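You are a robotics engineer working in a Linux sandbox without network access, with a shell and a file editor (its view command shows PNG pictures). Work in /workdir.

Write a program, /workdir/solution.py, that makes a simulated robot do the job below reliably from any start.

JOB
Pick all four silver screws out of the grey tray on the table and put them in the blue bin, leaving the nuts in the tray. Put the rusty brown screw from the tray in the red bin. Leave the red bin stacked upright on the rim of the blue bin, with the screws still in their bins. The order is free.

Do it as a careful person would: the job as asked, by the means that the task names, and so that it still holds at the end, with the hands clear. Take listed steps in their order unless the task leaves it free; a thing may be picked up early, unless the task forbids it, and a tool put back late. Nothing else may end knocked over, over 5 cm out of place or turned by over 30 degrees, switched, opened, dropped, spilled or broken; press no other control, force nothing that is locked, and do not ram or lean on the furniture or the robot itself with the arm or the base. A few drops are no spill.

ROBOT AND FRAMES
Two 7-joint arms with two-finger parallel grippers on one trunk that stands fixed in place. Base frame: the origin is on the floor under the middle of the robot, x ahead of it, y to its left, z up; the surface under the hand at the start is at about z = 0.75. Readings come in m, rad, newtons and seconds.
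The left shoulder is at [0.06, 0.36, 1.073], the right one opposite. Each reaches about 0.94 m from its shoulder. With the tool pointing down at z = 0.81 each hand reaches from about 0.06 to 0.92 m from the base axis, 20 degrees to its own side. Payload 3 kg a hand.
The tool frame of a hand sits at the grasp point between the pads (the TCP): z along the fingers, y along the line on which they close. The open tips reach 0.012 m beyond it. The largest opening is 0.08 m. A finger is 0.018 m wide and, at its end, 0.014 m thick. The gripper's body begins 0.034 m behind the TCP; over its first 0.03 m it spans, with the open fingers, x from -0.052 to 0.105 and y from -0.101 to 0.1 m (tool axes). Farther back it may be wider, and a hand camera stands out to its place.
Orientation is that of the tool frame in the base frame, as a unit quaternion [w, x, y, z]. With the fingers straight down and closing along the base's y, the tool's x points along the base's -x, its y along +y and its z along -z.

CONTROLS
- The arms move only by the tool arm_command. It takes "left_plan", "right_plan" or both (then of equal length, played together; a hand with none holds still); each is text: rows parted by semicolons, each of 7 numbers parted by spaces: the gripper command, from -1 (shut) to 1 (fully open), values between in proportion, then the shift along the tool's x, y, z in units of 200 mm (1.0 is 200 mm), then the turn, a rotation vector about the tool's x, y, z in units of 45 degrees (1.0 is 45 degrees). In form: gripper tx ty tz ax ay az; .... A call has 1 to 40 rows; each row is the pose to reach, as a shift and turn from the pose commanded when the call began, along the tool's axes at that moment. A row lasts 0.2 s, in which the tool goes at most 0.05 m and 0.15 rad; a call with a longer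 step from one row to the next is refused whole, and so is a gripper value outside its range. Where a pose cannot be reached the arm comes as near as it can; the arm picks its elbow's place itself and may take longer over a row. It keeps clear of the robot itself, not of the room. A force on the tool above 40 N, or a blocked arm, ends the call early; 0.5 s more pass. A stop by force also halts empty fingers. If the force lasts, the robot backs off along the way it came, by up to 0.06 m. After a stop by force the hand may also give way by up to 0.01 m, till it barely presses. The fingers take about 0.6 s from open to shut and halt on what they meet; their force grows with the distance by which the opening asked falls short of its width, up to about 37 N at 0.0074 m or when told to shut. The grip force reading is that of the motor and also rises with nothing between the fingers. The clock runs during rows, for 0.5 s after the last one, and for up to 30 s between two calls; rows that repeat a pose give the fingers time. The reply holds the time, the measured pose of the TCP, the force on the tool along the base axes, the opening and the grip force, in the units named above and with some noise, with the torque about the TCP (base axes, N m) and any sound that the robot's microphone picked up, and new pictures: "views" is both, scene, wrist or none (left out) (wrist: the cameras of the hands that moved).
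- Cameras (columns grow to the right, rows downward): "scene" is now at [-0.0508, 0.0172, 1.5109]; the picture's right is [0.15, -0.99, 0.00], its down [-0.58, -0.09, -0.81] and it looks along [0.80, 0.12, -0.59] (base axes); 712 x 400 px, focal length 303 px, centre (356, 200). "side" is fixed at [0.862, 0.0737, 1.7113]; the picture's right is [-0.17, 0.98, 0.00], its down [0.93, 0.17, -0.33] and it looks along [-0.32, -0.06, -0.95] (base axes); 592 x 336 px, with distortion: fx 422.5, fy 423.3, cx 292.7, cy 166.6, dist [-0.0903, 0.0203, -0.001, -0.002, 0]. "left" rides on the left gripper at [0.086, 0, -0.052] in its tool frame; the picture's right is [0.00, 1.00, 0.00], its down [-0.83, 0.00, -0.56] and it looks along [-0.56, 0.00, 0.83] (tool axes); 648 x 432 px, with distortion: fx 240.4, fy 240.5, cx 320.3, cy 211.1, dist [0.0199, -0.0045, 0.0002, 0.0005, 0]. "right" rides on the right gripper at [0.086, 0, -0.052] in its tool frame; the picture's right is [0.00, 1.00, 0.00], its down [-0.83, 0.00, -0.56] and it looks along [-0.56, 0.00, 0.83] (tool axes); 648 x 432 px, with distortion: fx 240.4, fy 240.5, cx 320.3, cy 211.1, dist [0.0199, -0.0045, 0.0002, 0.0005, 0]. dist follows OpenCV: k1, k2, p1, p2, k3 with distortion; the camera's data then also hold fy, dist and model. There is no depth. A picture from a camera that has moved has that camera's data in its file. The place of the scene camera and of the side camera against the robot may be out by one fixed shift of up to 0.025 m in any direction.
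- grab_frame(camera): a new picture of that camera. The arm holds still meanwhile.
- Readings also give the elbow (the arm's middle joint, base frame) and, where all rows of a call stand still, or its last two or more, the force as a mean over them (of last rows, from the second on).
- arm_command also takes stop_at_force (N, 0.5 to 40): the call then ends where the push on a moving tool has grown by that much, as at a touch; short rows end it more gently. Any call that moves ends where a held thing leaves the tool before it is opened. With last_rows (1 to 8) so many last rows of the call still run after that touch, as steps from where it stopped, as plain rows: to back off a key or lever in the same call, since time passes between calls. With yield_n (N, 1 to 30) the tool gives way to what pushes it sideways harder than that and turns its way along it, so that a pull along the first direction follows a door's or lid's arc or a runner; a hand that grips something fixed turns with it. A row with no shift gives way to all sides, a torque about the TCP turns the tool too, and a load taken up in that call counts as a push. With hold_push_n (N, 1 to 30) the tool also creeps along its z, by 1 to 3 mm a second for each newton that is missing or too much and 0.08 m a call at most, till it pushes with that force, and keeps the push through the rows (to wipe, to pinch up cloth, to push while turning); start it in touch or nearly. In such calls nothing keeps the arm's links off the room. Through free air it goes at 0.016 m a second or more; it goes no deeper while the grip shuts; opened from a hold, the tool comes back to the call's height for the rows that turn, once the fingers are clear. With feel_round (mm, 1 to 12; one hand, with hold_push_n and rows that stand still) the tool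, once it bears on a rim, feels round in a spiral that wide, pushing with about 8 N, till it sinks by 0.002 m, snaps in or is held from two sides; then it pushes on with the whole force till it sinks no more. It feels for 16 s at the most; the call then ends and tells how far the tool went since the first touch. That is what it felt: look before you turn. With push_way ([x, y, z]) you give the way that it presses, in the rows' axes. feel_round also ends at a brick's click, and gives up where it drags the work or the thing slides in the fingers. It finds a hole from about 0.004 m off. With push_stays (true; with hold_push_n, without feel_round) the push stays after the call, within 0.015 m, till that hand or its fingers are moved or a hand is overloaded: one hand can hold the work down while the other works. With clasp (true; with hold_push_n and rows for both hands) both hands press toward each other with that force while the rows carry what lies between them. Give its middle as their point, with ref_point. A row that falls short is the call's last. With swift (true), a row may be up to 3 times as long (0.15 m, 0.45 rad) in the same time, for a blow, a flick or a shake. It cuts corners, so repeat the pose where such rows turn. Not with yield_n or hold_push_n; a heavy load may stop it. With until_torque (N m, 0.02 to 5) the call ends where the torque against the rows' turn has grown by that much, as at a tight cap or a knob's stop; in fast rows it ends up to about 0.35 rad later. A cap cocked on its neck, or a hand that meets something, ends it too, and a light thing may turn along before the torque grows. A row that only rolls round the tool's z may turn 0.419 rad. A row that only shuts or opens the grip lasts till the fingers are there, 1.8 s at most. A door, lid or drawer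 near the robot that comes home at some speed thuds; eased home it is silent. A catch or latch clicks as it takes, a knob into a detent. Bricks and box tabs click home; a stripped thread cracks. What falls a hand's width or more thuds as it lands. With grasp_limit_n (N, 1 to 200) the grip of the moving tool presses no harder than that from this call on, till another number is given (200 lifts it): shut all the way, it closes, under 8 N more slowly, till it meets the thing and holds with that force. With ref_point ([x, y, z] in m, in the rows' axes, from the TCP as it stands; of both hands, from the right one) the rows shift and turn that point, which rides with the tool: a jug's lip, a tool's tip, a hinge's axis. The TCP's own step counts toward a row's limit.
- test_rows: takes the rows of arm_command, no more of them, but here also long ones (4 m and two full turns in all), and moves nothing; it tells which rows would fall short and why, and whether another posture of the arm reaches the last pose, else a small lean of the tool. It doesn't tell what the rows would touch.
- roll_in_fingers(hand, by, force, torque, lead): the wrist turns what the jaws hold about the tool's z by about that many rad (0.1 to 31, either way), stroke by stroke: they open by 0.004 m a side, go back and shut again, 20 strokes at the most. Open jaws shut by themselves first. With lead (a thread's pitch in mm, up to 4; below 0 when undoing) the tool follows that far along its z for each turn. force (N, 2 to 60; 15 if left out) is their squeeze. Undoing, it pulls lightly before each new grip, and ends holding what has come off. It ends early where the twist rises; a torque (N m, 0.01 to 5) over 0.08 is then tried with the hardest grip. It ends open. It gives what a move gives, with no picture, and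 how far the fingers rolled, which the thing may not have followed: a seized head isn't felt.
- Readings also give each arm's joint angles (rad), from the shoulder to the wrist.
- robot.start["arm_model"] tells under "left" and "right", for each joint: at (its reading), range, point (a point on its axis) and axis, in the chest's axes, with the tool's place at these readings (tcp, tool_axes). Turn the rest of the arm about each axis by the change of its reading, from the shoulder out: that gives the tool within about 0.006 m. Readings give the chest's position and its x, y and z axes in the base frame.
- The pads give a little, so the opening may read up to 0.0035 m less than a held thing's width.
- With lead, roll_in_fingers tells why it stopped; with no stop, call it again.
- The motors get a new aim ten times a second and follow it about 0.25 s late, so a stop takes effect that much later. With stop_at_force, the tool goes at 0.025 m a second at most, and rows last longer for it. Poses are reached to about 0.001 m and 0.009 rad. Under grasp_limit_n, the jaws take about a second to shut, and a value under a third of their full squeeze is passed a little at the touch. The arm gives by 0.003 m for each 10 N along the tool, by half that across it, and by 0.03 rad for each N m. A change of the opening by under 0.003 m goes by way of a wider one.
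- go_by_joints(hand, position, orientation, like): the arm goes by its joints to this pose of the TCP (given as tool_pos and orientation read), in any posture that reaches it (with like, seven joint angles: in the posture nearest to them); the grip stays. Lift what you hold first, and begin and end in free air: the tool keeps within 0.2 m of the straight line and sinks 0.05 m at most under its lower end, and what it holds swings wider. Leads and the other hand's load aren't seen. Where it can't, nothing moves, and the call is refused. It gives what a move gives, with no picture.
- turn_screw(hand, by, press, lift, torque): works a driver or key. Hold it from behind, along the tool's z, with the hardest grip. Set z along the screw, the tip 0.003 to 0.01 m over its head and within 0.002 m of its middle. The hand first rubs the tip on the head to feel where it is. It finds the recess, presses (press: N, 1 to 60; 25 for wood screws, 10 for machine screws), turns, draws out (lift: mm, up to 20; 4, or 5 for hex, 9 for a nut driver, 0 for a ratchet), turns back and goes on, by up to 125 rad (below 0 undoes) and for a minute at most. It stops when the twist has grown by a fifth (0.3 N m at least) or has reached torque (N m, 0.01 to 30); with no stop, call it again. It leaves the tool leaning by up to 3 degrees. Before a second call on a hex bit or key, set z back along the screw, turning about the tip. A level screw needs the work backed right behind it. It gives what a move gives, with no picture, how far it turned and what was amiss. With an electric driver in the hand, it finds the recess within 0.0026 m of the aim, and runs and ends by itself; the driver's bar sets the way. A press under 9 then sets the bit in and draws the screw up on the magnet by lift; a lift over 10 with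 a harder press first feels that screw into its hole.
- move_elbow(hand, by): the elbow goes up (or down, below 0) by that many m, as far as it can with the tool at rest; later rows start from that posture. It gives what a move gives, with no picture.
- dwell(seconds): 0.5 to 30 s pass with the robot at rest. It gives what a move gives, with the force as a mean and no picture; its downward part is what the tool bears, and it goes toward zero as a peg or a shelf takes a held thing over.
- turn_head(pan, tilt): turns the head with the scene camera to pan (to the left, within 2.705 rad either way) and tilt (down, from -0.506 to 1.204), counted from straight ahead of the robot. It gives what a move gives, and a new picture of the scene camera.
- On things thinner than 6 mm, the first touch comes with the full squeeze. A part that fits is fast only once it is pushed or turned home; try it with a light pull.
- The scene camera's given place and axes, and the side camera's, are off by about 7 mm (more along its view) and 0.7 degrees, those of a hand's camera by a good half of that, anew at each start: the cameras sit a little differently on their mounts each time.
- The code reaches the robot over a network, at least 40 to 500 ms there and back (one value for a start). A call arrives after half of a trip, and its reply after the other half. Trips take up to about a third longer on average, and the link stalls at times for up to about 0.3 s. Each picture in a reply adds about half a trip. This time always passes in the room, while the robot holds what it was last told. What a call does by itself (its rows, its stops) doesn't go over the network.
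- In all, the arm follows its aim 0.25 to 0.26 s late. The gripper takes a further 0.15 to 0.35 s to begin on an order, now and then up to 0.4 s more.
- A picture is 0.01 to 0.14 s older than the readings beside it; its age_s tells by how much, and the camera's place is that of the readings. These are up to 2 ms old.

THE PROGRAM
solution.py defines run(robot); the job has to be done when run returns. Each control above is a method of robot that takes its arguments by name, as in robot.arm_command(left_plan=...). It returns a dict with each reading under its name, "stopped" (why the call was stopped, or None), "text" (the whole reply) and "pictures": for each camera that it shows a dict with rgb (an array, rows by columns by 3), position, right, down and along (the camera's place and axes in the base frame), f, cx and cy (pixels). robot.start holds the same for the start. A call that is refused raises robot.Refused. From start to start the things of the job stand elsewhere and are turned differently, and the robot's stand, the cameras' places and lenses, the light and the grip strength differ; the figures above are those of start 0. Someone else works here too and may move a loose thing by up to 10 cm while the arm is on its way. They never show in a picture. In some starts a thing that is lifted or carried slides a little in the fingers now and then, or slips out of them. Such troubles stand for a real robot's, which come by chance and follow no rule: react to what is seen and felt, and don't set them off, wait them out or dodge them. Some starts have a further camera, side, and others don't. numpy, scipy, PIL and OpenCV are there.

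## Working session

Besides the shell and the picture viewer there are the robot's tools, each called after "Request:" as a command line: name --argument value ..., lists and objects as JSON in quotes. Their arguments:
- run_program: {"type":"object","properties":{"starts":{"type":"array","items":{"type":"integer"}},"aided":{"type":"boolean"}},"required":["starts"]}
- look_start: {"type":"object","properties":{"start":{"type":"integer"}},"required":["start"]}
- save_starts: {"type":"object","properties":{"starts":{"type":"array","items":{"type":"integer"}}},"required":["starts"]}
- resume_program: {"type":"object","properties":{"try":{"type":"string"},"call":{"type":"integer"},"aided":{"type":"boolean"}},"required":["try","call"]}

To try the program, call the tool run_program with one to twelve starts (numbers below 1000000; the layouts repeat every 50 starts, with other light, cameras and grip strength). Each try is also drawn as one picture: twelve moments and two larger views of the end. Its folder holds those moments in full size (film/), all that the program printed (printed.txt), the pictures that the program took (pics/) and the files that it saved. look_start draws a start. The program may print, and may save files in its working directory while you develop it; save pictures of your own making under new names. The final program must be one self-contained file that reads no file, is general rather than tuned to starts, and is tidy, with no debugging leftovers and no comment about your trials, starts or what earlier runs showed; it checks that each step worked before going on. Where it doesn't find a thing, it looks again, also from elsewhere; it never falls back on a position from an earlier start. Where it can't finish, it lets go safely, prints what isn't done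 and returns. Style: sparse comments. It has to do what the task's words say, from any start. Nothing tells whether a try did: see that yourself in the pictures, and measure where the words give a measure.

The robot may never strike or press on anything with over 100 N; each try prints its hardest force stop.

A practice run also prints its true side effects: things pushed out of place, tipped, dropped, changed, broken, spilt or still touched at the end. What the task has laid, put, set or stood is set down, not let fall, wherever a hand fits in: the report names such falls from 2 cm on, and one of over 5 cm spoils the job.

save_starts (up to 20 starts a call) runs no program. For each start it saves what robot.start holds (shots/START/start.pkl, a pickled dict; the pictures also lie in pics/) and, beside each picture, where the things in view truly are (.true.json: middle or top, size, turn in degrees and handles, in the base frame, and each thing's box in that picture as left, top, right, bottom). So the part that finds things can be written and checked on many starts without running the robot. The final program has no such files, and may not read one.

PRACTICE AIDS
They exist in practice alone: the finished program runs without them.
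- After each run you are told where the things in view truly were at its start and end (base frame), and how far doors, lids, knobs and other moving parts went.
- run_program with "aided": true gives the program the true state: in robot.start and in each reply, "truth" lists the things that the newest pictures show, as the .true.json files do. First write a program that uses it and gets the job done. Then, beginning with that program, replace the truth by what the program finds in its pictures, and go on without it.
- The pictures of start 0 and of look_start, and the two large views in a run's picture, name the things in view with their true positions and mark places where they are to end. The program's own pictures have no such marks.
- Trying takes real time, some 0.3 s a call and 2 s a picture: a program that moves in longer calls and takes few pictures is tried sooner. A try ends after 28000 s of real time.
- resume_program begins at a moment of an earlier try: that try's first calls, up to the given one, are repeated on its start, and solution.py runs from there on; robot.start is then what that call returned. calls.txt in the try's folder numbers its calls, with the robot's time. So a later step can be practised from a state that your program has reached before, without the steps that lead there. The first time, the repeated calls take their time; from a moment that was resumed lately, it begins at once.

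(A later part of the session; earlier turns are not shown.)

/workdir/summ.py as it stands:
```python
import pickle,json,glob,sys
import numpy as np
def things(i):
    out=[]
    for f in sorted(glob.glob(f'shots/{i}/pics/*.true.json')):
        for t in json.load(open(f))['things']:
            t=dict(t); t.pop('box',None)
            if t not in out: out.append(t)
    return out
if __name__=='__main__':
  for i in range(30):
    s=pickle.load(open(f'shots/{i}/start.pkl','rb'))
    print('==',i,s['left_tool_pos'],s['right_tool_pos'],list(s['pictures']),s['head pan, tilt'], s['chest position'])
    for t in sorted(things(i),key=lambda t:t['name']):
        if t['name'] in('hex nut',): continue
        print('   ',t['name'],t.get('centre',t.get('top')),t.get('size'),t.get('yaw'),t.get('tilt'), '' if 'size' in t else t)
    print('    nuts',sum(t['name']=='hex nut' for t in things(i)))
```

```bash
cd /workdir && cat src/e_job.py
```

```text
# ---------------------------------------------------------------- choosing poses

RELAY = 4


def leaning(R):
    return np.arccos(np.clip(-R[..., 2, 2], -1, 1))


def vantages(arm, target, distance, unlike, slant):
    """Poses from which the hand's camera sees the target, past its load and from another side than `unlike` did."""
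    yaw, pitch, angle, far = grid(YAWS, np.arange(-30, 16, 15) * DEG, np.array([12, 22, 32]) * DEG,
                                  distance * np.array([1, 1.2, 1.45, 1.75, 2.1])).T
    R = attitudes(yaw, pitch)
    aside = np.clip(12 * arm.load[:, 1].mean(), -0.55, 0.55) if len(arm.load) else 0.0
    ray = (R @ about(Y, -angle) @ about(X, aside))[..., 2]
    poses = Pose(target - ray * far[:, None] - R @ CAMERA, R)
    cost = 5 * np.log(far / distance) + ((angle - pitch - slant) / (15 * DEG)) ** 2
    cost += np.abs(pitch) * (1.5 + 10 * abs(aside))
    for view in unlike:
        earlier = (target - view.pose.p) / norm(target - view.pose.p)
        cost += 5 * np.maximum(1 - norm(ray - earlier) / 0.7, 0)
    cost[arm.ground.clearance(poses, arm.cloud(), wide=True) < 0.015] = np.inf
    return poses, cost + arm.effort(poses)


class Hold:
    """A way to take a screw: the jaws' turns against it, their opening, the place along it, the widest it can be."""

    def __init__(self, turns, opening, along, widest, cost):
        self.turns, self.cost = np.array(turns) * DEG, cost
        self.opening, self.along, self.widest = opening * MM, along * MM, widest * MM

    def poses(self, arm, screw):
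        pitches = np.array([0, 6, 12, 17, 22, 28, -6, -12, -17, -22, -28]) * DEG
        R = attitudes(*grid(screw.yaw + self.turns, pitches, span(15 * DEG, 1.5 * DEG)).T)
        spot = screw.pose.apply(X * self.along)
        low_side = np.clip(-R[:, 2, 0] * 25, -6, 6) * MM
        poses = Pose(spot - R[..., 2] * TIP - R[..., 0] * low_side[:, None], R)
        tips = np.vstack(fingers(self.opening))
        air = 9 * MM if screw.form == "standing" else 0
        poses.p[:, 2] += screw.spot[2] + air - poses.apply(tips)[..., 2].min(axis=1)
        bite = TIP - ((spot - poses.p) * R[..., 2]).sum(axis=1)
        cost = self.cost + 4 * np.exp(-bite / (1.5 * MM)) + (leaning(R) / (20 * DEG)) ** 2 + arm.effort(poses)
        cost[bite < -0.5 * MM] = np.inf
        able = np.isfinite(cost)
        swept = np.vstack([tips] + fingers(max(self.opening - 0.016, 0)) + [HAND + UP * 1.5 * MM])
        cost[able] += np.where(arm.ground.clearance(poses[able], swept) > -0.3 * MM, 0, np.inf)
        return poses, cost


HOLDS = {"standing": [Hold(range(0, 360, 15), 22, -8, 8, 0)],
         "lying": [Hold([0, 180], 16, -4, 7.5, 0), Hold([0, 180], 19, 9, 13, 1), Hold([0, 180], 13, -8, 7.5, 2),
                   Hold([20, -20, 160, 200], 22, 0, 13, 2), Hold([90, 270], 35, 0, 27, 3)]}


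def releases(arm, bin, load, opening):
    """Poses that bring the load as near the bin's floor as the hand can go."""
    R = bin.pose.R @ attitudes(*grid(YAWS, span(30 * DEG, 10 * DEG), span(24 * DEG, 8 * DEG)).T)
    spots = bin.pose.apply(grid([-30, -5, 20, 28, 36], [-8, 0, 8], [0]) * MM + UP * 0.03)
    R, spots = np.repeat(R, len(spots), axis=0), np.tile(spots, (len(R), 1))
    poses = Pose(spots - R[..., 2] * TIP, R)
    poses = poses[np.isfinite(arm.strain(poses))]
    poses.p[:, 2] -= arm.ground.clearance(poses, np.vstack([HAND, load] + fingers(opening))) - 2.5 * MM
    fall = poses.apply(load)[..., 2].min(axis=1, initial=np.inf) - bin.pose.p[2] - BIN_FLOOR
    cost = np.maximum(fall - 0.01, 0) / 0.003 + (leaning(poses.R) / (20 * DEG)) ** 2 + arm.effort(poses)
    return poses, np.where(fall < 0.042, cost, np.inf)


def bin_grips():
    """Tool poses, in a bin's frame, that pinch a side wall at its middle rib."""
    side, yaw, pitch = grid([1, -1], [0, np.pi], span(28 * DEG, 4 * DEG)).T
    return Pose(np.column_stack([side * 0 - 12, side * 43.2, 51 + 8 * np.abs(pitch)]) * MM, attitudes(yaw, pitch))


def seat(blue, side, outward=0.0, height=BIN_LEDGE, roll=0.0):
    """The red bin over the blue one, rolled about its feet on the gripped side."""
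    feet = np.multiply.outer(side, Y * BIN_FOOT)
    R = about(X, -side * roll)
    shift = np.multiply.outer(side, Y * outward) + [0.5 * MM, 0, height]
    return blue.pose @ Pose(feet - (R @ feet[..., None])[..., 0] + shift, R)


# ---------------------------------------------------------------- the job

class Job:
    def __init__(self, robot):
        self.robot, self.ground = robot, Ground()
        self.arms = [Arm(robot, side, self.ground) for side in ("left", "right")]
        self.tray, self.red, self.blue = Tray(), Bin("red"), Bin("blue")
        self.bins = {"silver": self.blue, "rusty": self.red}
        self.missing = {"silver": 4, "rusty": 1}
        self.stacked, self.turns, self.carried = False, 0, None
        self.parts, self.strays, self.misses = [], [], []

    # ------------------------------------------------------------ looking

    def boxes(self):
        return [box for box in (self.tray, self.red, self.blue) if box.pose]

    def update(self, without=None):
        self.ground.build(self.boxes(), [part for part in self.parts if part is not without])

    def nearest_arm(self, point):
        return min(self.arms, key=lambda arm: norm(point - arm.shoulder))

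    def other(self, arm):
        return self.arms[arm is self.arms[0]]

    def look(self, arm, target, distance, unlike=(), slant=24 * DEG):
        self.other(arm).park()
        arm.hover(*vantages(arm, target, distance, unlike, slant))
        view = arm.view()
        self.ground.carve(view, self.boxes())
        self.update()
        return view

    def look_twice(self, arm, target, distance, slant=24 * DEG):
        first = self.look(arm, target, distance, (), slant)
        return [first, self.look(arm, target, distance, [first], slant)]

    def hints(self, box):
        """Where the box may be: where it was, where the head sees it, where a hand sees it."""
        if box.pose:
            yield box.pose
            box.pose = None
        for arm in self.arms:
            arm.park()
        for pan in (0.15, 0.7, -0.5):
            yield from box.guesses(View(self.robot.turn_head(pan=pan, tilt=0.85)["pictures"]["scene"]))[:1]
        for spot in grid([0.4, 0.7], [0.4, 0.1, -0.3], [TABLE]):
            yield from box.guesses(self.look(self.nearest_arm(spot), spot, 0.38))[:2]

    def locate(self, box, arm=None, looks=2):
        """Measure the box's pose with a hand's camera; returns the views."""
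        for pose in self.hints(box):
            for _ in range(2):
                views = []
                while len(views) < looks:
                    middle = pose.apply(UP * box.patch_level)
                    views.append(self.look(arm or self.nearest_arm(middle), middle, box.distance, views))
                    pose, share = box.find(views, pose)
                    if share < 0.6:
                        break
                else:
                    box.pose = pose
                    self.update()
                    return views
                pose, share = box.find(views[-1:], pose)
                if share < 0.4:
                    break
        raise Trouble(f"the {box.name} was not found")

    def confirm(self, arm, bin, goal):
        """A last look from just above a bin; returns the goal, moved along with the bin."""
        in_bin = bin.pose.inverse() @ goal
        pose, share = bin.refine([arm.view()], bin.pose, bin.FLAT, (5, 3))
        if share < 0.6 or norm(pose.p - bin.pose.p) > 6 * MM:
            raise Trouble(f"the {bin.name} has moved")
        return pose @ in_bin

    def scan(self, views, middle, radius, forms=FORMS):
        if on_foam(middle):
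            masks = [self.tray.shape(view, self.tray.pose, 3 * MM) for view in views]
        else:
            boxes = [piece for box in self.boxes() for piece in box.placed()]
            masks = [morph(view.wood(), cv2.MORPH_CLOSE, 12) & ~morph(view.draw(boxes), cv2.MORPH_DILATE, 3)
                     for view in views]
        return find_parts(views, [mask & ~view.covered for mask, view in zip(masks, views)], middle, radius, forms)

    def survey(self):
        """Find the parts in the tray, and the screws round the spots where one was lost or put down."""
        views = self.locate(self.tray, looks=3)
        self.parts = self.scan(views, np.append(self.tray.pose.p[:2], TABLE + FOAM), 0.22)
        for spot in self.strays:
            found = self.scan(self.look_twice(self.nearest_arm(spot), spot, 0.2), spot, 0.15)
            self.parts = distinct(self.parts + found, 5 * MM)
        self.update()

    def missed(self, screw):
        """The holds that have failed at this screw's place."""
        return [hold for spot, hold in self.misses if norm(spot - screw.spot) < 8 * MM]

    def screws(self, colour):
        screws = [part for part in self.parts if part.form != "nut" and part.colour == colour]
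        screws.sort(key=lambda screw: 0.06 * len(self.missed(screw)) - screw.score)
        return screws

    # ------------------------------------------------------------ screws

    def onward(self, bin):
        """For each arm, the cost of setting a screw down in the bin."""
        return {arm: releases(arm, bin, UP[None] * TIP, SCREW_OPENING)[1].min(initial=99) for arm in self.arms}

    def plan_pick(self, screw):
        """The arm and hold for a screw; an arm that also reaches well into the bin is preferred."""
        self.update(without=screw)
        options, onward = [], self.onward(self.bins[screw.colour])
        for arm in self.arms:
            cost, hold = min(((hold.poses(arm, screw)[1].min() + 1.5 * self.missed(screw).count(hold), hold)
                              for hold in HOLDS[screw.form]), key=lambda option: option[0])
            if np.isfinite(cost):
                options.append((cost + min(onward[arm], onward[self.other(arm)] + 2 * RELAY), arm, hold))
        self.update()
        if not options:
            self.give_up(screw, "no hand can take hold of the screw")
        return min(options, key=lambda option: option[0])[1:]

    def give_up(self, screw, reason):
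        self.parts = []
        self.misses.append((screw.spot, None))
        raise Trouble(reason)

    def examine(self, screw):
        """The screw as two close views show it."""
        arm = self.plan_pick(screw)[0]
        seen = self.scan(self.look_twice(arm, screw.spot, 0.15), screw.spot, 0.06)
        self.parts = [part for part in self.parts if norm(part.spot - screw.spot) > 0.045]
        self.parts = distinct(self.parts + [part for part in seen if norm(part.spot - screw.spot) < 0.05], 5 * MM)
        for part in self.screws(screw.colour):
            if norm(part.spot - screw.spot) < 0.03:
                return part
        self.give_up(screw, "no screw lies where one was seen")

    def pick(self, screw):
        screw = self.examine(screw)
        arm, hold = self.plan_pick(screw)
        self.misses.append((screw.spot, hold))
        self.other(arm).park()
        self.update(without=screw)
        poses, cost = hold.poses(arm, screw)
        self.update()
        arm.grip = hold.opening
        goal = poses[arm.hover(poses, cost, 0.06)]
        close = self.scan([arm.view()], screw.spot, 0.03, [(screw.form, screw.yaw)])
        shift = min((part.spot - screw.spot for part in close), key=norm, default=X)
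        if norm(shift) > 6 * MM:
            self.give_up(screw, "the screw has moved")
        # A single view is sure only across the jaws.
        across = goal.R[:, 1] * [1, 1, 0]
        shift = across * (shift @ across)
        goal = goal.shifted(shift)
        arm.follow(line(arm.aim, goal.shifted(UP * 0.03)))
        touched = arm.feel(goal if screw.form == "standing" else goal.shifted(-UP * 3 * MM))
        if not touched or arm.tool.p[2] < goal.p[2] + 3 * MM:
            if touched and not on_foam(screw.spot):
                arm.rise(0.7 * MM)
            arm.set_grip(0)
        if arm.grip or not EMPTY < arm.opening < hold.widest:
            arm.release(hold.opening, 0.04)
            raise Trouble("the fingers did not close on a screw")
        self.parts.remove(screw)
        self.update()
        if not on_foam(screw.spot):
            self.strays = sorted(self.strays, key=lambda spot: norm(spot - screw.spot))[1:]
        arm.load = (arm.tool.inverse() @ screw.pose.shifted(shift)).apply(np.vstack(Part.SCREW)[::2])
        arm.rest, self.carried = arm.tool.shifted(-screw.spot - shift), screw
        arm.rise(0.03)
        return arm

    def deposit(self, arm, bin):
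        self.locate(bin, arm, looks=1)
        poses, cost = releases(arm, bin, arm.load, arm.freeing())
        goal = self.confirm(arm, bin, poses[arm.hover(poses, cost, 0.085)])
        arm.follow(line(arm.aim, goal.shifted(UP * 0.06)))
        arm.feel(goal, 3)
        if arm.tool.apply(arm.load)[:, 2].min() > bin.pose.p[2] + BIN_FLOOR + 0.044:
            arm.blocked.append(goal)
            raise Trouble(f"the hand met something over the {bin.name}")
        arm.release(arm.freeing(), 0.07)

    def set_down(self, arm):
        """Put the load on the bare table where both arms reach it; the red bin turned like the blue one."""
        bulky = self.carried is self.red
        middle = np.array([0.42, 0.15 * arm.sign * bulky, TABLE])
        self.look(arm, middle, 0.3)
        room = cv2.distanceTransform((self.ground.tight < TABLE + MM).astype(np.uint8), cv2.DIST_L2, 3) * Ground.CELL
        x, y, yaw = grid(np.arange(0.28, 0.7, 0.03), span(0.48, 0.03), YAWS).T
        places = Pose(np.column_stack([x, y, np.full(len(x), TABLE)]), about(UP, yaw))
        poses = places @ arm.rest
        free = sample(room, ((places.p[:, :2] - Ground.CORNER) / Ground.CELL)[:, ::-1])
        free = np.min([free] + [norm(places.p - spot) for spot in self.strays], axis=0)
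        cost = arm.effort(poses) + 40 * np.maximum(0.14 - free, 0) + 8 * norm(places.p - middle)
        if bulky and self.blue.pose:
            cost += norm(places.R[..., 0] - self.blue.pose.R[:, 0])
        able = np.isfinite(cost) & (free > 0.04)
        able[able] = self.ground.clearance(poses[able], arm.cloud(BIN_OPENING), wide=True) > -3 * MM
        best = arm.hover(poses, np.where(able, cost, np.inf), 0.04)
        if not arm.feel(poses[best].shifted(-UP * (0.008 if bulky else 0.012))) \
                or arm.tool.p[2] > poses.p[best, 2] + 0.025:
            arm.blocked.append(poses[best])
            raise Trouble("the table was not felt under the load")
        if bulky:
            self.red.pose = places[best]
        else:
            self.strays.append(places.p[best])
            self.parts.append(Part(self.carried.form, self.carried.yaw + yaw[best], places.p[best], 1.0,
                                   self.carried.colour))
        self.update()
        arm.release(BIN_OPENING if bulky else arm.freeing(), 0.06)

    def bring(self, colour):
        bin = self.bins[colour]
        if not bin.pose:
            self.locate(bin)
        if not self.screws(colour):
            self.survey()
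        if not self.screws(colour):
            raise Trouble(f"no {colour} screw is in sight")
        # Lying screws go first: a screw left standing in the bin is in the way of the next.
        arm = self.pick(min(self.screws(colour)[:self.missing[colour]],
                            key=lambda screw: (on_foam(screw.spot), len(self.missed(screw)), screw.form != "lying")))
        onward = self.onward(bin)
        if onward[arm] < onward[self.other(arm)] + RELAY or not on_foam(self.carried.spot):
            if any(arm.opening > EMPTY and self.attempt(self.deposit, arm, bin) for _ in range(3)):
                self.missing[colour] -= 1

    # ------------------------------------------------------------ stacking

    def plan_grip(self):
        """An arm, the costs of its grips and the poses that follow them; none follow if the bin must first be turned."""
        grips, options = bin_grips(), []
        sides = np.sign(grips.p[:, 1])
        cloud = np.vstack([HAND] + fingers(BIN_OPENING))
        stages = [self.red.pose @ grips, seat(self.blue, sides, -3 * MM, BIN_LEDGE, 5 * DEG) @ grips,
                  seat(self.blue, sides, 5 * MM) @ grips]
        barred = [np.where(self.ground.clearance(poses, cloud) < MM, np.inf, 0) for poses in stages]
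        for arm in self.arms:
            take, tilted, level = (arm.strain(poses) + bar for poses, bar in zip(stages, barred))
            take += (leaning(grips.R) / (12 * DEG)) ** 2
            options += [(arm, take + tilted + level, [(stages[1], 0.03), (stages[2], 0.01)]),
                        (arm, take + 14 + 20 * self.turns, [])]
        return min(options, key=lambda option: option[1].min())

    def take_red(self, arm, cost, later):
        self.other(arm).park()
        arm.grip = BIN_OPENING
        grip = bin_grips()[arm.hover(self.red.pose @ bin_grips(), cost, 0.075, later)]
        goal = self.confirm(arm, self.red, self.red.pose @ grip)
        arm.follow(line(arm.aim, goal.shifted(UP * 0.045)))
        if not arm.feel(goal, 3):
            arm.set_grip(0)
        if not 4 * MM < arm.opening < 14 * MM:
            arm.blocked.append(goal)
            arm.release(BIN_OPENING, 0.05)
            raise Trouble("the fingers did not close on the red bin's wall")
        arm.rest, self.carried = grip, self.red
        arm.load = grip.local(np.vstack([grid(span(85, 8.5), span(51, 8.5), [0]) * MM,
                                         frame((-85, 85), (-51, 51), -75)]))
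        self.red.pose = None
        self.update()
        arm.rise(0.03)

    def place_red(self, arm):
        """Stand the near feet on the blue bin's ledge, hold them against its wall and lower the far ones."""
        self.locate(self.blue, arm, looks=1)
        grip = arm.rest
        side = np.sign(grip.p[1])

        def tool(*args):
            return seat(self.blue, side, *args) @ grip

        def feet():
            return arm.tool.apply(grip.local(Y * side * BIN_FOOT))[2] - TABLE

        arm.hover(tool(-3 * MM, BIN_LEDGE, 5 * DEG)[None], [0], 0.025)
        touched, ledge = arm.feel(tool(-3 * MM, BIN_LEDGE - 5 * MM, 5 * DEG), 2), feet()
        if touched and abs(ledge - BIN_LEDGE) < 3 * MM:
            arm.follow([tool(-3 * MM, ledge + 2 * MM, 5 * DEG)])
            arm.feel(tool(2.5 * MM, ledge + 2 * MM, 5 * DEG), 6)
            arm.feel(tool(4 * MM, ledge + 2 * MM, 0), 4)
            if arm.feel(tool(4.5 * MM, ledge - 3 * MM, 0), 2) and feet() < ledge + 1.8 * MM:
                self.blue.pose = self.blue.pose.nudged([0, side * 3 * MM, 0, 0, 0, 0])
                self.red.pose = seat(self.blue, side)
                self.update()
                arm.release(BIN_OPENING, 0.06)
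                return
        arm.rise(0.025)
        raise Trouble("the red bin's feet did not sink into the blue bin's rim")

    def check_stack(self):
        middle = self.red.pose.apply(UP * 0.02)
        views = self.look_twice(self.nearest_arm(middle), middle, 0.22, 48 * DEG)
        pose, share = self.red.refine(views, self.red.pose, Bin.FREE, (16, 10, 5, 3, 3))
        if share < 0.6:
            self.red.pose = None
            raise Trouble("the red bin is not on the blue one")
        for view in views:
            view.covered |= morph(view.draw(self.red.placed(pose)), cv2.MORPH_DILATE, 4)
        self.red.pose = pose
        self.blue.pose, share = self.blue.refine(views, self.blue.pose, Bin.FLAT)
        self.update()
        error = np.abs(seat(self.blue, 1).step_to(pose))
        if share < 0.5 or (error > [7 * MM, 5 * MM, 3.5 * MM, 2.5 * DEG, 3 * DEG, 4 * DEG]).any():
            raise Trouble("the red bin sits askew on the blue one")
        self.stacked = True

    def stack(self):
        if not self.red.pose or self.red.pose.p[2] < TABLE + 0.02:
            self.locate(self.blue)
            self.locate(self.red)
        arm, cost, later = self.plan_grip()
        self.take_red(arm, cost, later)
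        if not later:
            self.turns += 1
        elif any(arm.opening > EMPTY and self.attempt(self.place_red, arm) for _ in range(2)):
            self.check_stack()

    # ------------------------------------------------------------ all of it

    def attempt(self, step, *args):
        try:
            step(*args)
            return True
        except (Trouble, self.robot.Refused) as trouble:
            print(trouble)
            return False

    def empty_hands(self):
        for arm in self.arms:
            if arm.rest and arm.opening < EMPTY:
                if self.carried is not self.red:
                    self.strays.append(np.append(arm.tool.p[:2], TABLE))
                arm.load, arm.rest = NOTHING, None
                self.parts = []
            if arm.rest:
                self.set_down(arm)

    def persist(self, step, done, tries):
        for _ in range(tries):
            if self.attempt(self.empty_hands) and not done():
                self.attempt(step)

    def prepare(self):
        for arm in self.arms:
            arm.calibrate()
        for bin in self.bins.values():
            self.locate(bin)

    def do(self):
        self.attempt(self.prepare)
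        for colour, tries in (("silver", 14), ("rusty", 6)):
            self.persist(lambda: self.bring(colour), lambda: not self.missing[colour], tries)
        self.persist(self.stack, lambda: self.stacked, 6)
        self.attempt(self.empty_hands)
        for arm in self.arms:
            self.attempt(arm.park)
        for colour, count in self.missing.items():
            if count:
                print(f"Not done: {count} {colour} screw(s) not put in the {self.bins[colour].name}.")
        if not self.stacked:
            print("Not done: the red bin is not stacked on the blue bin.")


def run(robot):
    Job(robot).do()
```

```bash
cd /workdir && cat src/d_motion.py && cat dev/wrap.py
```

```text
# ---------------------------------------------------------------- room and arms

class Ground:
    """Heights over the table: the boxes, the small parts, and whatever has not been seen to be free."""

    CORNER, CELL, SIZE, COARSE = np.array([-0.1, -0.88]), 2 * MM, (640, 880), 4

    def __init__(self):
        index = np.moveaxis(np.indices(self.SIZE), 0, -1)
        self.cells = np.dstack([self.CORNER + (index + 0.5) * self.CELL, np.full(self.SIZE, TABLE)])
        self.coarse = self.cells[self.COARSE // 2::self.COARSE, self.COARSE // 2::self.COARSE]
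        self.unknown = np.where(self.coarse[..., 0] < 0.2, TABLE, TALL)
        self.build([], [])

    def carve(self, view, boxes):
        """A ray that reaches the wood, or a known box, has crossed free air."""
        free = view.wood()
        boxes = sorted(boxes, key=lambda box: box.pose.p[2] + box.top)
        for z in np.arange(TABLE, TALL, 0.015):
            while boxes and boxes[0].pose.p[2] + boxes[0].top <= z + MM:
                free = free | (view.draw(boxes.pop(0).placed()) & ~view.covered)
            sure = morph(morph(free, cv2.MORPH_CLOSE, 2), cv2.MORPH_ERODE, 2)
            higher = self.unknown > z
            seen = sample(sure, view.project(self.coarse[higher] + UP * (z - TABLE))) > 0.9
            self.unknown[higher] = np.where(seen, z, self.unknown[higher])

    def build(self, boxes, parts):
        for box in boxes:
            self.unknown[box.covers(self.coarse, 6 * MM)] = TABLE
        for part in parts:
            self.unknown[norm(self.coarse - part.spot) < 0.03] = TABLE
        height = np.kron(cv2.dilate(self.unknown, disc(1)), np.ones((self.COARSE, self.COARSE)))
        for box in boxes:
            under = box.covers(self.cells)
            u, v, _ = box.pose.local(self.cells[under]).T
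            top = box.pose.apply(np.column_stack([u, v, box.relief(u, v)]))[:, 2]
            height[under] = np.maximum(height[under], top)
        height = cv2.dilate(height, disc(1))
        for part in parts:
            points = np.vstack(part.pieces)
            under = fill(self.SIZE, [((points[:, :2] - self.CORNER) / self.CELL - 0.5)[:, ::-1]])
            height[under] = np.maximum(height[under], points[:, 2].max())
        self.tight, self.wide = (cv2.dilate(height.astype(np.float32), disc(cells)) for cells in (1, 8))

    def at(self, points, wide=False):
        i, j = (np.clip((points[..., k] - self.CORNER[k]) / self.CELL, 0, self.SIZE[k] - 1).astype(int) for k in (0, 1))
        return (self.wide if wide else self.tight)[i, j]

    def clearance(self, poses, cloud, wide=False):
        """How far each pose can sink before a point of the cloud touches."""
        gaps = [np.zeros(0)]
        for first in range(0, len(poses.p), 1000):
            points = poses[first:first + 1000].apply(cloud)
            gaps.append((points[..., 2] - self.at(points, wide)).min(axis=1))
        return np.concatenate(gaps)


class Arm:
    WRIST_BEHIND, WRIST_ASIDE, LENGTH, ROOMY = 0.207, 0.088, 0.714, 0.4

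    def __init__(self, robot, side, ground):
        self.robot, self.side, self.ground = robot, side, ground
        self.sign = 1 if side == "left" else -1
        model = robot.start["arm_model"][side]
        self.shoulder = np.add(robot.start["chest position"], model["point"][0])
        self.spin_range = model["range"][6]
        self.read(robot.start)
        self.aim, self.grip = self.tool, self.opening
        self.load, self.rest = NOTHING, None
        self.mount = np.zeros(6)
        self.blocked = []

    def read(self, reply):
        w, x, y, z = reply[self.side + "_orientation"]
        self.tool = Pose(reply[self.side + "_tool_pos"], Rotation.from_quat([x, y, z, w]).as_matrix())
        self.opening = reply[self.side + "_opening"]

    def picture(self):
        return self.robot.grab_frame(camera=self.side)["pictures"][self.side]

    def calibrate(self):
        for _ in range(3):
            mount, share = Pads().mount(self.picture(), self.tool, self.opening)
            if share > 0.8:
                self.mount = mount
                return
        raise Trouble(f"the {self.side} camera does not show the finger pads")

    def view(self):
        own = fingers(self.opening) + [grid((-30, 18), (-100, 100), (-34, -36)) * MM, self.load]
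        return View(self.picture(), self.mount, [self.tool.apply(piece) for piece in own if len(piece)])

    def cloud(self, opening=None):
        return np.vstack([HAND, self.load] + fingers(max(self.grip, self.opening) if opening is None else opening))

    def chart(self, poses):
        """The wrist's bearing and distance from the shoulder, the tool's height and lean, the last joint's angle."""
        pointing = poses.R[..., 2]
        axis = np.cross(-UP, pointing)
        lean = axis * (np.arccos(np.clip(-pointing[..., 2], -1, 1)) / np.maximum(norm(axis), 1e-9))[..., None]
        flat = turn(-lean) @ poses.R @ DOWN
        wrist = poses.p - self.WRIST_BEHIND * pointing - self.shoulder
        bearing, middle = np.arctan2(wrist[..., 1], wrist[..., 0]), np.mean(self.spin_range)
        spin = middle + wrap(self.sign * (np.arctan2(flat[..., 1, 0], flat[..., 0, 0]) - bearing) - middle)
        return np.stack([bearing, norm(wrist[..., :2]), poses.p[..., 2], lean[..., 0], lean[..., 1], spin], axis=-1)

    def unchart(self, way):
        bearing, radius, height, *lean, spin = way.T
        R = turn(np.column_stack([*lean, 0 * spin])) @ attitudes(bearing + self.sign * spin)
        p = self.shoulder + about(UP, bearing) @ X * radius[:, None] + self.WRIST_BEHIND * R[..., 2]
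        return Pose(np.column_stack([p[:, :2], height]), R)

    def strain(self, poses):
        """A cost for coming near the arm's limits or a pose that it has failed at; infinite beyond the limits."""
        pointing = poses.R[..., 2]
        wrist = poses.p - self.WRIST_BEHIND * pointing - self.shoulder
        along = (wrist * pointing).sum(axis=-1)
        spare = self.LENGTH - np.hypot(along, norm(np.cross(wrist, pointing)) - self.WRIST_ASIDE)
        spin = self.chart(poses)[..., 5]
        spare_spin = np.minimum(spin - self.spin_range[0], self.spin_range[1] - spin) - 0.15
        cost = 3 * np.exp(-np.abs(spare) / 0.008) + 3 * np.exp(-np.abs(spare_spin) / 0.3)
        cost += (np.maximum(self.ROOMY - norm(wrist), 0) / 0.04) ** 2
        cost += sum(5 * likeness(poses, pose) for pose in self.blocked)
        return np.where((spare > 0) & (spare_spin > 0), cost, np.inf)

    def effort(self, poses):
        return self.strain(poses) + 0.2 * np.abs(self.chart(poses)[..., 5] - self.chart(self.aim)[5])

    def route(self, start, goal, margin=0.02):
        """A way round the shoulder that keeps the hand and its load above the ground."""
        ends = self.chart(start), self.chart(goal)
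        count = 3 * int(max(np.abs(ends[1] - ends[0]) / [0.04, 0.025, 1, 0.11, 0.11, 0.11]) + 1)
        way, steps = np.linspace(*ends, count + 1), np.arange(count + 1)
        outward = np.minimum(ends[0][1] + 0.01 * steps, ends[1][1] + 0.01 * steps[::-1])
        way[:, 1] = np.maximum(way[:, 1], np.minimum(outward, self.ROOMY))
        needed = way[:, 2] - self.ground.clearance(self.unchart(way), self.cloud(), wide=True) + margin
        apart = np.abs(np.subtract.outer(steps, steps))
        way[:, 2] = np.maximum(way[:, 2], (needed - 0.01 * np.maximum(apart - 3, 0)).max(axis=1))
        corners = [start, *self.unchart(way[::3]), goal]
        return [pose for a, b in zip(corners, corners[1:]) for pose in line(a, b)]

    def plan(self, poses):
        steps = np.array([self.aim.step_to(pose) for pose in poses])
        for before, step in zip(steps[:, 3:], steps[1:, 3:]):
            if norm(step - before) > np.pi:
                step *= 1 - 2 * np.pi / norm(step)
        grip = np.clip(self.grip / 0.04 - 1, -1, 1)
        rows = (" ".join(f"{n:.5f}" for n in (grip, *step)) for step in steps / np.repeat([0.2, 45 * DEG], 3))
        return {self.side + "_plan": ";".join(rows)}

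    def reaches(self, goal, height):
        poses = self.route(self.aim, goal.shifted(UP * height)) + [goal]
        thinned = poses[::-1][::len(poses) // 40 + 1][::-1]
        return "fall short" not in self.robot.test_rows(**self.plan(thinned))["text"]

    def follow(self, poses, **options):
        """Go through the poses; tells whether something stopped the arm on the way."""
        for first in range(0, len(poses), 40):
            rows = poses[first:first + 40]
            reply = self.robot.arm_command(**self.plan(rows), **options)
            self.read(reply)
            error, way = rows[-1].step_to(self.tool), norm(rows[-1].p - self.aim.p)
            short = norm(error[:3]) > 5 * MM + 0.015 * way or norm(error[3:]) > 0.04
            self.aim = self.tool if short or reply["stopped"] else rows[-1].nudged(error * (way + 0.07) / (way + 0.2))
            if self.rest and self.opening < EMPTY:
                raise Trouble("the load slipped out of the fingers")
            if "as much as was asked" in (reply["stopped"] or ""):
                return True
            if short or reply["stopped"]:
                self.blocked.append(poses[-1])
                raise Trouble(f"the {self.side} arm did not get to its goal")
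        return False

    def feel(self, goal, force=2.5):
        """Go straight toward the goal, slowly at the end; tells whether the hand touched something first.

        A touch well short of the goal counts only if it comes twice."""
        for _ in range(2):
            way = goal.p - self.aim.p
            near = goal.shifted(-way * 0.012 / norm(way)) if norm(way) > 0.012 else self.aim
            touched = self.follow(line(self.aim, near) + line(near, goal, 1.5 * MM), stop_at_force=force)
            if norm(goal.p - self.aim.p) < 0.012:
                break
        return touched

    def rise(self, height):
        self.follow(line(self.aim, self.aim.shifted(UP * height)))

        self.grip = opening
        for _ in range(3):
            reply = self.robot.arm_command(**self.plan([self.aim] * 4))
            self.read(reply)
            if not reply["stopped"]:
                break
            self.aim = self.tool

    def freeing(self):
        return max(SCREW_OPENING, self.opening + 9 * MM)

    def release(self, opening, height):
        self.load, self.rest = NOTHING, None
        self.set_grip(opening)
        self.rise(height)

    def hover(self, goals, cost, height=0.0, later=()):
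        """Go to `height` over the cheapest goal whose later poses are in reach too; returns that goal's index."""
        self.read(self.robot.move_elbow(hand=self.side, by=0.3))
        cost = np.array(cost, float)
        for _ in range(min(np.isfinite(cost).sum(), 20)):
            best = cost.argmin()
            for poses, above in ((goals, height), *later):
                if not self.reaches(poses[best], above):
                    self.blocked.append(poses[best])
                    cost += 5 * likeness(poses, poses[best])
                    cost[best] = np.inf
                    break
            else:
                self.follow(self.route(self.aim, goals[best].shifted(UP * height)))
                return best
        raise Trouble(f"the {self.side} arm cannot get there")

    def park(self):
        home = self.shoulder + [0.33, 0.2 * self.sign, 0.05]
        if norm(home - self.aim.p) > 0.01:
            poses = Pose(np.tile(home, (len(YAWS), 1)), attitudes(YAWS))
            self.hover(poses, self.effort(poses))


# ======== practice wrapper (not part of the final program)
import pickle, time, traceback
np.set_printoptions(suppress=True, linewidth=170, precision=4)
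LOG, TRUTH, CLOCK = [], {"now": [], "last": {}}, [0.0]


def _pack(v):
    return dict(png=cv2.imencode(".png", v.rgb.astype(np.uint8))[1], p=v.pose.p, R=v.pose.R, focal=v.focal, centre=v.centre,
                dist=v.dist, covered=np.packbits(v.covered), truth=v.truth)


class Spy:
    def __init__(self, robot):
        self.robot, self.start, self.Refused, self.n = robot, robot.start, robot.Refused, 0

    def __getattr__(self, name):
        def call(**kw):
            self.n += 1
            r = getattr(self.robot, name)(**kw)
            if name == "arm_command":
                side = "left" if "left_plan" in kw else "right"
                LOG.append(("move", self.n, side, r[side + "_tool_pos"], r[side + "_orientation"], r[side + "_joint angles"], r[side + "_elbow"], r[side + "_opening"], r[side + "_wrist_force"], r["text"][:r["text"].find("time_s")], kw[side + "_plan"].split(";")[-1], r["stopped"]))
            CLOCK[0] = r.get("time_s", CLOCK[0])
            if r.get("stopped") and "as much as was asked" not in r["stopped"]:
                print(f"      #{self.n} STOP {r['stopped'][:150]}")
            for line in r["text"].split("\n"):
                if "sound" in line.lower():
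                    print(f"      #{self.n} {line[:150]}")
            if name == "test_rows" and "fall short" in r["text"]:
                print(f"      #{self.n} test_rows {r['text'][:200]}")
            if r.get("pictures") and "truth" in r:
                TRUTH["now"] = r["truth"]
                for t in r["truth"]:
                    if t["name"] in ("red parts bin", "blue parts bin", "grey tray", "rusty screw"):
                        old = TRUTH["last"].get(t["name"])
                        if old and (norm(np.subtract(old["centre"], t["centre"])) > 0.0025 or abs(old["yaw"] - t["yaw"]) > 2) and t["name"] != "rusty screw":
                            print(f"      #{self.n} TRUTH {t['name']} {old['centre']} {old['yaw']} -> {t['centre']} {t['yaw']} tilt {t['tilt']}")
                        TRUTH["last"][t["name"]] = t
            return r
        return call


_view_init = View.__init__
def _init(self, *a, **k):
    _view_init(self, *a, **k)
    self.truth = TRUTH["now"]
    self.index = len(VIEWS)
    VIEWS.append(_pack(self))
VIEWS = []
View.__init__ = _init


def _show(x):
    if isinstance(x, Part):
        return f"{x.form}/{x.colour}/{round(x.yaw / DEG)}@{x.spot[:2].round(3)}:{x.score:.2f}"
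    if isinstance(x, Arm):
        return x.side
    if isinstance(x, Box):
        return x.name
    if isinstance(x, Pose) and x.p.ndim > 1:
        return "poses"
    if isinstance(x, Pose):
        return f"{x.p.round(4)} yaw {np.degrees(np.arctan2(x.R[1, 0], x.R[0, 0])):.1f} p/r {np.degrees(np.arcsin(-x.R[2, 0])):.1f}/{np.degrees(np.arcsin(x.R[2, 1])):.1f}"
    if isinstance(x, Hold):
        return f"hold(open {x.opening}, along {x.along})"
    if isinstance(x, (tuple, list)):
        return "(" + ", ".join(_show(y) for y in x[:8]) + ")"
    if isinstance(x, View):
        return f"v{x.index}"
    if isinstance(x, np.ndarray):
        return str(x.round(4)) if x.size < 7 else "..."
    return f"{x:.4f}" if isinstance(x, float) else str(x)[:30]


def _trace(cls, name, result=True, after=None):
    if not hasattr(cls, name):
        return
    f = getattr(cls, name)
    def g(self, *a, **k):
        if not result and name != "locate":
            print(f"[{CLOCK[0]:.0f}s] {name} {_show(a)}")
        r = f(self, *a, **k)
        if result:
            print(f"    {name} {_show(self) if cls is not Job else ''} {_show(a)} -> {_show(r) if not after else after(self, a, r)}")
        return r
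    setattr(cls, name, g)


for _n in ("survey", "pick", "deposit", "set_down", "take_red", "place_red", "stack", "locate", "rake", "check_stack", "reposition_red"):
    _trace(Job, _n, False)
_trace(Job, "plan_pick")
_trace(Box, "find")
_trace(Arm, "feel", after=lambda s, a, r: f"{r} at {_show(s.tool)} F {[e for e in LOG if e[0] == 'move'][-1][8]}")
_trace(Arm, "set_grip", after=lambda s, a, r: f"{s.opening}")
_trace(Arm, "calibrate", after=lambda s, a, r: f"{s.mount}")

_follow = Arm.follow
def _logged_follow(self, poses, **k):
    try:
        return _follow(self, poses, **k)
    except Trouble:
        print(f"      SHORT {_show(poses[-1])} err {poses[-1].step_to(self.tool) * 1000} {LOG[-1][5:7] + LOG[-1][9:10]}")
        raise
    finally:
        LOG.append(("goal", self.side, poses[-1].p, poses[-1].R))
        if len(self.load) > 200 and "stop_at_force" in k:
            for t in self.robot.grab_frame(camera="scene").get("truth", []):
                if t["name"].endswith("parts bin"):
                    print("        ", t["name"][:4], t["centre"], t["yaw"], t["tilt"], end="")
            print()
Arm.follow = _logged_follow

_refine = Shape.refine
def _logged_refine(self, views, start, slack, *a, **k):
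    r = _refine(self, views, start, slack, *a, **k)
    if isinstance(self, Box):
        LOG.append(("refine", self.name, [v.index for v in views], (start.p, start.R), (r[0].p, r[0].R), r[1]))
        import sys
        if sys._getframe(1).f_code.co_name != "fit":
            print(f"    refine {self.name} {_show(views)} step {start.step_to(r[0]) * 1000} share {r[1]:.2f}")
    return r
Shape.refine = _logged_refine

_check = Job.check_stack
def _logged_check(self):
    try:
        _check(self)
    finally:
        if self.red.pose:
            print("check", (seat(self.blue, 1).step_to(self.red.pose) / np.repeat([MM, DEG], 3)).round(1), TRUTH["last"].get("red parts bin", {}).get("tilt"))
Job.check_stack = _logged_check

_scan = Job.scan
def _logged_scan(self, views, middle, radius, *a):
    parts = _scan(self, views, middle, radius, *a)
    LOG.append(("scan", [v.index for v in views], middle, radius, a, [(b.pose.p, b.pose.R) if b.pose else None for b in (self.tray, self.red, self.blue)]))
    true = [t for v in views for t in v.truth if "screw" in t["name"]]
    out = []
    for p in parts:
        if p.form != "nut":
            d = min([norm(np.subtract(t["centre"], p.pose.p)) for t in true], default=9)
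            out.append(_show(p) + (f" err {d * 1000:.1f}" if d < 0.007 else " FALSE" if true or views[-1].truth else ""))
    print(f"    scan {_show(views)} nuts {sum(p.form == 'nut' for p in parts)} | " + " | ".join(out))
    return parts
Job.scan = _logged_scan

_run = run
def run(robot):
    import contextlib
    t = time.process_time()
    with open("trace.txt", "w") as f, contextlib.redirect_stdout(f):
        try:
            _run(Spy(robot))
        except Exception:
            print(traceback.format_exc())
    print("|".join(l.strip()[:70] for l in open("trace.txt") if l[0] not in " [")[-400:])
    print("cpu", round(time.process_time() - t), "views", len(VIEWS))
    pickle.dump((VIEWS, LOG), open("log.pkl", "wb"))
```

```bash
cd /workdir && cat dev/dv.py dev/t6.py dev/t10.py tr.sh; ls runs | tr '\n' ' '; du -sh runs
```

```text
import sys,pickle,time,glob,json; sys.path[:0]=['.','dev']
exec(''.join(open(f).read() for f in sorted(glob.glob('src/[a-e]_*.py'))))
from xlib import quat2R
from mont import mont
from summ import things
np.set_printoptions(suppress=True,linewidth=170,precision=4)
def start(i): return pickle.load(open(f'shots/{i}/start.pkl','rb'))
def mount_of(s,h): return Pads().mount(s['pictures'][h],Pose(s[h+'_tool_pos'],quat2R(s[h+'_orientation'])),s[h+'_opening'])[0]
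def yaw(p): return round(float(np.degrees(np.arctan2(p.R[1,0],p.R[0,0]))),2)
def overlay(v,b,pose,s=1,pad=None):
    pts,n,seen=b.edges(v,pose,3); px=v.project(pose.apply(pts))
    x0,y0,x1,y1=0,0,9999,9999
    if pad and len(px): x0,y0=np.maximum(px.min(0)-pad,0).astype(int); x1,y1=(px.max(0)+pad).astype(int)
    im=cv2.resize(v.rgb[y0:y1,x0:x1,::-1].astype(np.uint8),None,fx=s,fy=s,interpolation=cv2.INTER_CUBIC)
    gap=((seen-px)*n).sum(1); f=lambda q:tuple(np.round((q-[x0,y0]+.5)*s-.5).astype(int))
    for q,nn,g in zip(px,n,gap):
        cv2.circle(im,f(q),1,(0,255,0) if abs(g)<1.5 else (255,0,255),-1)
        if np.isfinite(g): cv2.line(im,f(q),f(q+nn*g*5),(0,0,0),1)
    return im
def unpack(d):
    v=View.__new__(View); v.rgb=cv2.imdecode(d['png'],1).astype(np.float32); v.light=255*(v.rgb/255)**1.6
    v.pose=Pose(d['p'],d['R']); v.focal,v.centre,v.dist=d['focal'],d['centre'],d['dist']
    v.covered=np.unpackbits(d['covered'])[:v.rgb.shape[0]*v.rgb.shape[1]].reshape(v.rgb.shape[:2])>0; v.truth=d['truth']; return v
def load(run):
    V,L=pickle.load(open(glob.glob(f'runs/{run}*/log.pkl')[0],'rb')); return V,L
NAMES={'tray':'grey tray','red bin':'red parts bin','blue bin':'blue parts bin'}
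def truepose(v,name):
    for t in v.truth:
        if t['name']==NAMES[name]: return Pose([*t['centre'][:2],TABLE],about(UP,(t['yaw']-(0 if name=='tray' else 90))*DEG))
def box_of(name): return Tray() if name=='tray' else Bin(name.split()[0])
def sides(run,V):
    P=[(f.split('_')[-1][:-5],json.load(open(f))) for f in sorted(glob.glob(glob.glob(f'runs/{run}*/pics')[0]+'/*.json'))]
    P=[(s,np.array(j['position'])) for s,j in P if s in('left','right')]
    return [min(P,key=lambda q:norm(q[1]-d['p']))[0] if d['p'][2]<1.4 else 'scene' for d in V]
exec(open('dev/t4.py').read().split("if __name__")[0])
for s in map(int,sys.argv[1:]):
    V,L,S=getlog(f'009_start{s}')
    sc=[e for e in L if e[0]=='scan']; out=[]
    sc=[e for e in sc if len(e[1])==3][:3]+[e for e in sc if len(e[1])==2][:6]+[e for e in sc if len(e[1])==1][:6]+[e for e in sc if e[2][2]<.8][:3]
    for e in sc:
        vs=[unpack(V[i]) for i in e[1]]
        for v in vs: v.pose=v.pose.nudged(BIAS)
        J=Job.__new__(Job); J.tray,J.red,J.blue=Tray(),Bin('red'),Bin('blue')
        for b,p in zip((J.tray,J.red,J.blue),e[5]): b.pose=Pose(*p) if p else None
        true=[t for v in vs for t in v.truth if 'screw' in t['name']]
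        P=J.scan(vs,e[2],e[3],*e[4])
        for p in P:
            d,t=min([(norm(np.subtract(t['centre'],p.pose.p)),t['name']) for t in true],default=(9,''))
            if p.form!='nut': out.append((len(vs),d<.004,p.score,d,(t[0]=='r')==(p.colour=='rusty')))
            elif d<.016: print('nut at screw',d,p.score)
    for n in (3,2,1): print(s,n,'true',np.round(sorted(o[2] for o in out if o[0]==n and o[1])[:3],2),sum(o[0]==n and o[1] for o in out),'err',round(1000*max(o[3] for o in out if o[0]==n and o[1]),1),'false',np.round([o[2] for o in out if o[0]==n and not o[1]],2),all(o[4] for o in out if o[1]))
exec(open('dev/dv.py').read())
V,L=load('016_start68')
def rect(v,img,mid,half=.04,s=4):
    a=np.arange(-half,half,MM/s); P=mid+np.stack(np.meshgrid(a,a,[0]),-1)[:,:,0]
    px=v.project(P).astype(np.float32); return cv2.remap(img,px,None,cv2.INTER_CUBIC)
rows=[]
for items in ([(9,(.865,-.11)),(10,(.865,-.11)),(21,(.865,-.11)),(22,(.865,-.11))],[(12,(.738,-.185)),(13,(.738,-.185)),(32,(.835,-.21)),(33,(.835,-.21))]):
    a=[];b=[]
    for i,m in items:
        v=unpack(V[i]); mid=np.array([*m,TABLE+FOAM+.004])
        a.append(rect(v,v.rgb[...,::-1].astype(np.uint8),mid)); b.append(cv2.cvtColor(rect(v,(standing_out(v,True)[0]*255).astype(np.uint8),mid),cv2.COLOR_GRAY2BGR))
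    rows+=[np.hstack(a),np.hstack(b)]
cv2.imwrite('v/a.png',np.vstack(rows))
#!/bin/bash
# compact trace: tr.sh run [from-regex] [lines]
grep -v "find \|refine\|calibrate" runs/$1/trace.txt | awk -v p="${2:-.}" '$0~p{f=1} f' | sed -E 's/silver/s/g; s/lying/L/g; s/standing/S/g; s/ +/ /g; s/\[ /[/g; s/0000000000001//; s/plan_pick .* -> /plan /' | uniq | cut -c1-${4:-210} | head -${3:-60}
003_start9 004_start9 005_start9 006_start9 007_start9 008_start0 008_start9 009_start1 009_start11 009_start12 009_start13 009_start2 009_start4 009_start5 009_start6 009_start7 009_start8 010_start11 011_start11 011_start13 011_start14 011_start22 011_start3 011_start8 012_start13 013_start13 014_start13 015_start10 015_start13 015_start14 015_start15 015_start16 015_start17 015_start18 015_start3 016_start19 016_start20 016_start53 016_start63 016_start64 016_start68 1.7G	runs
```

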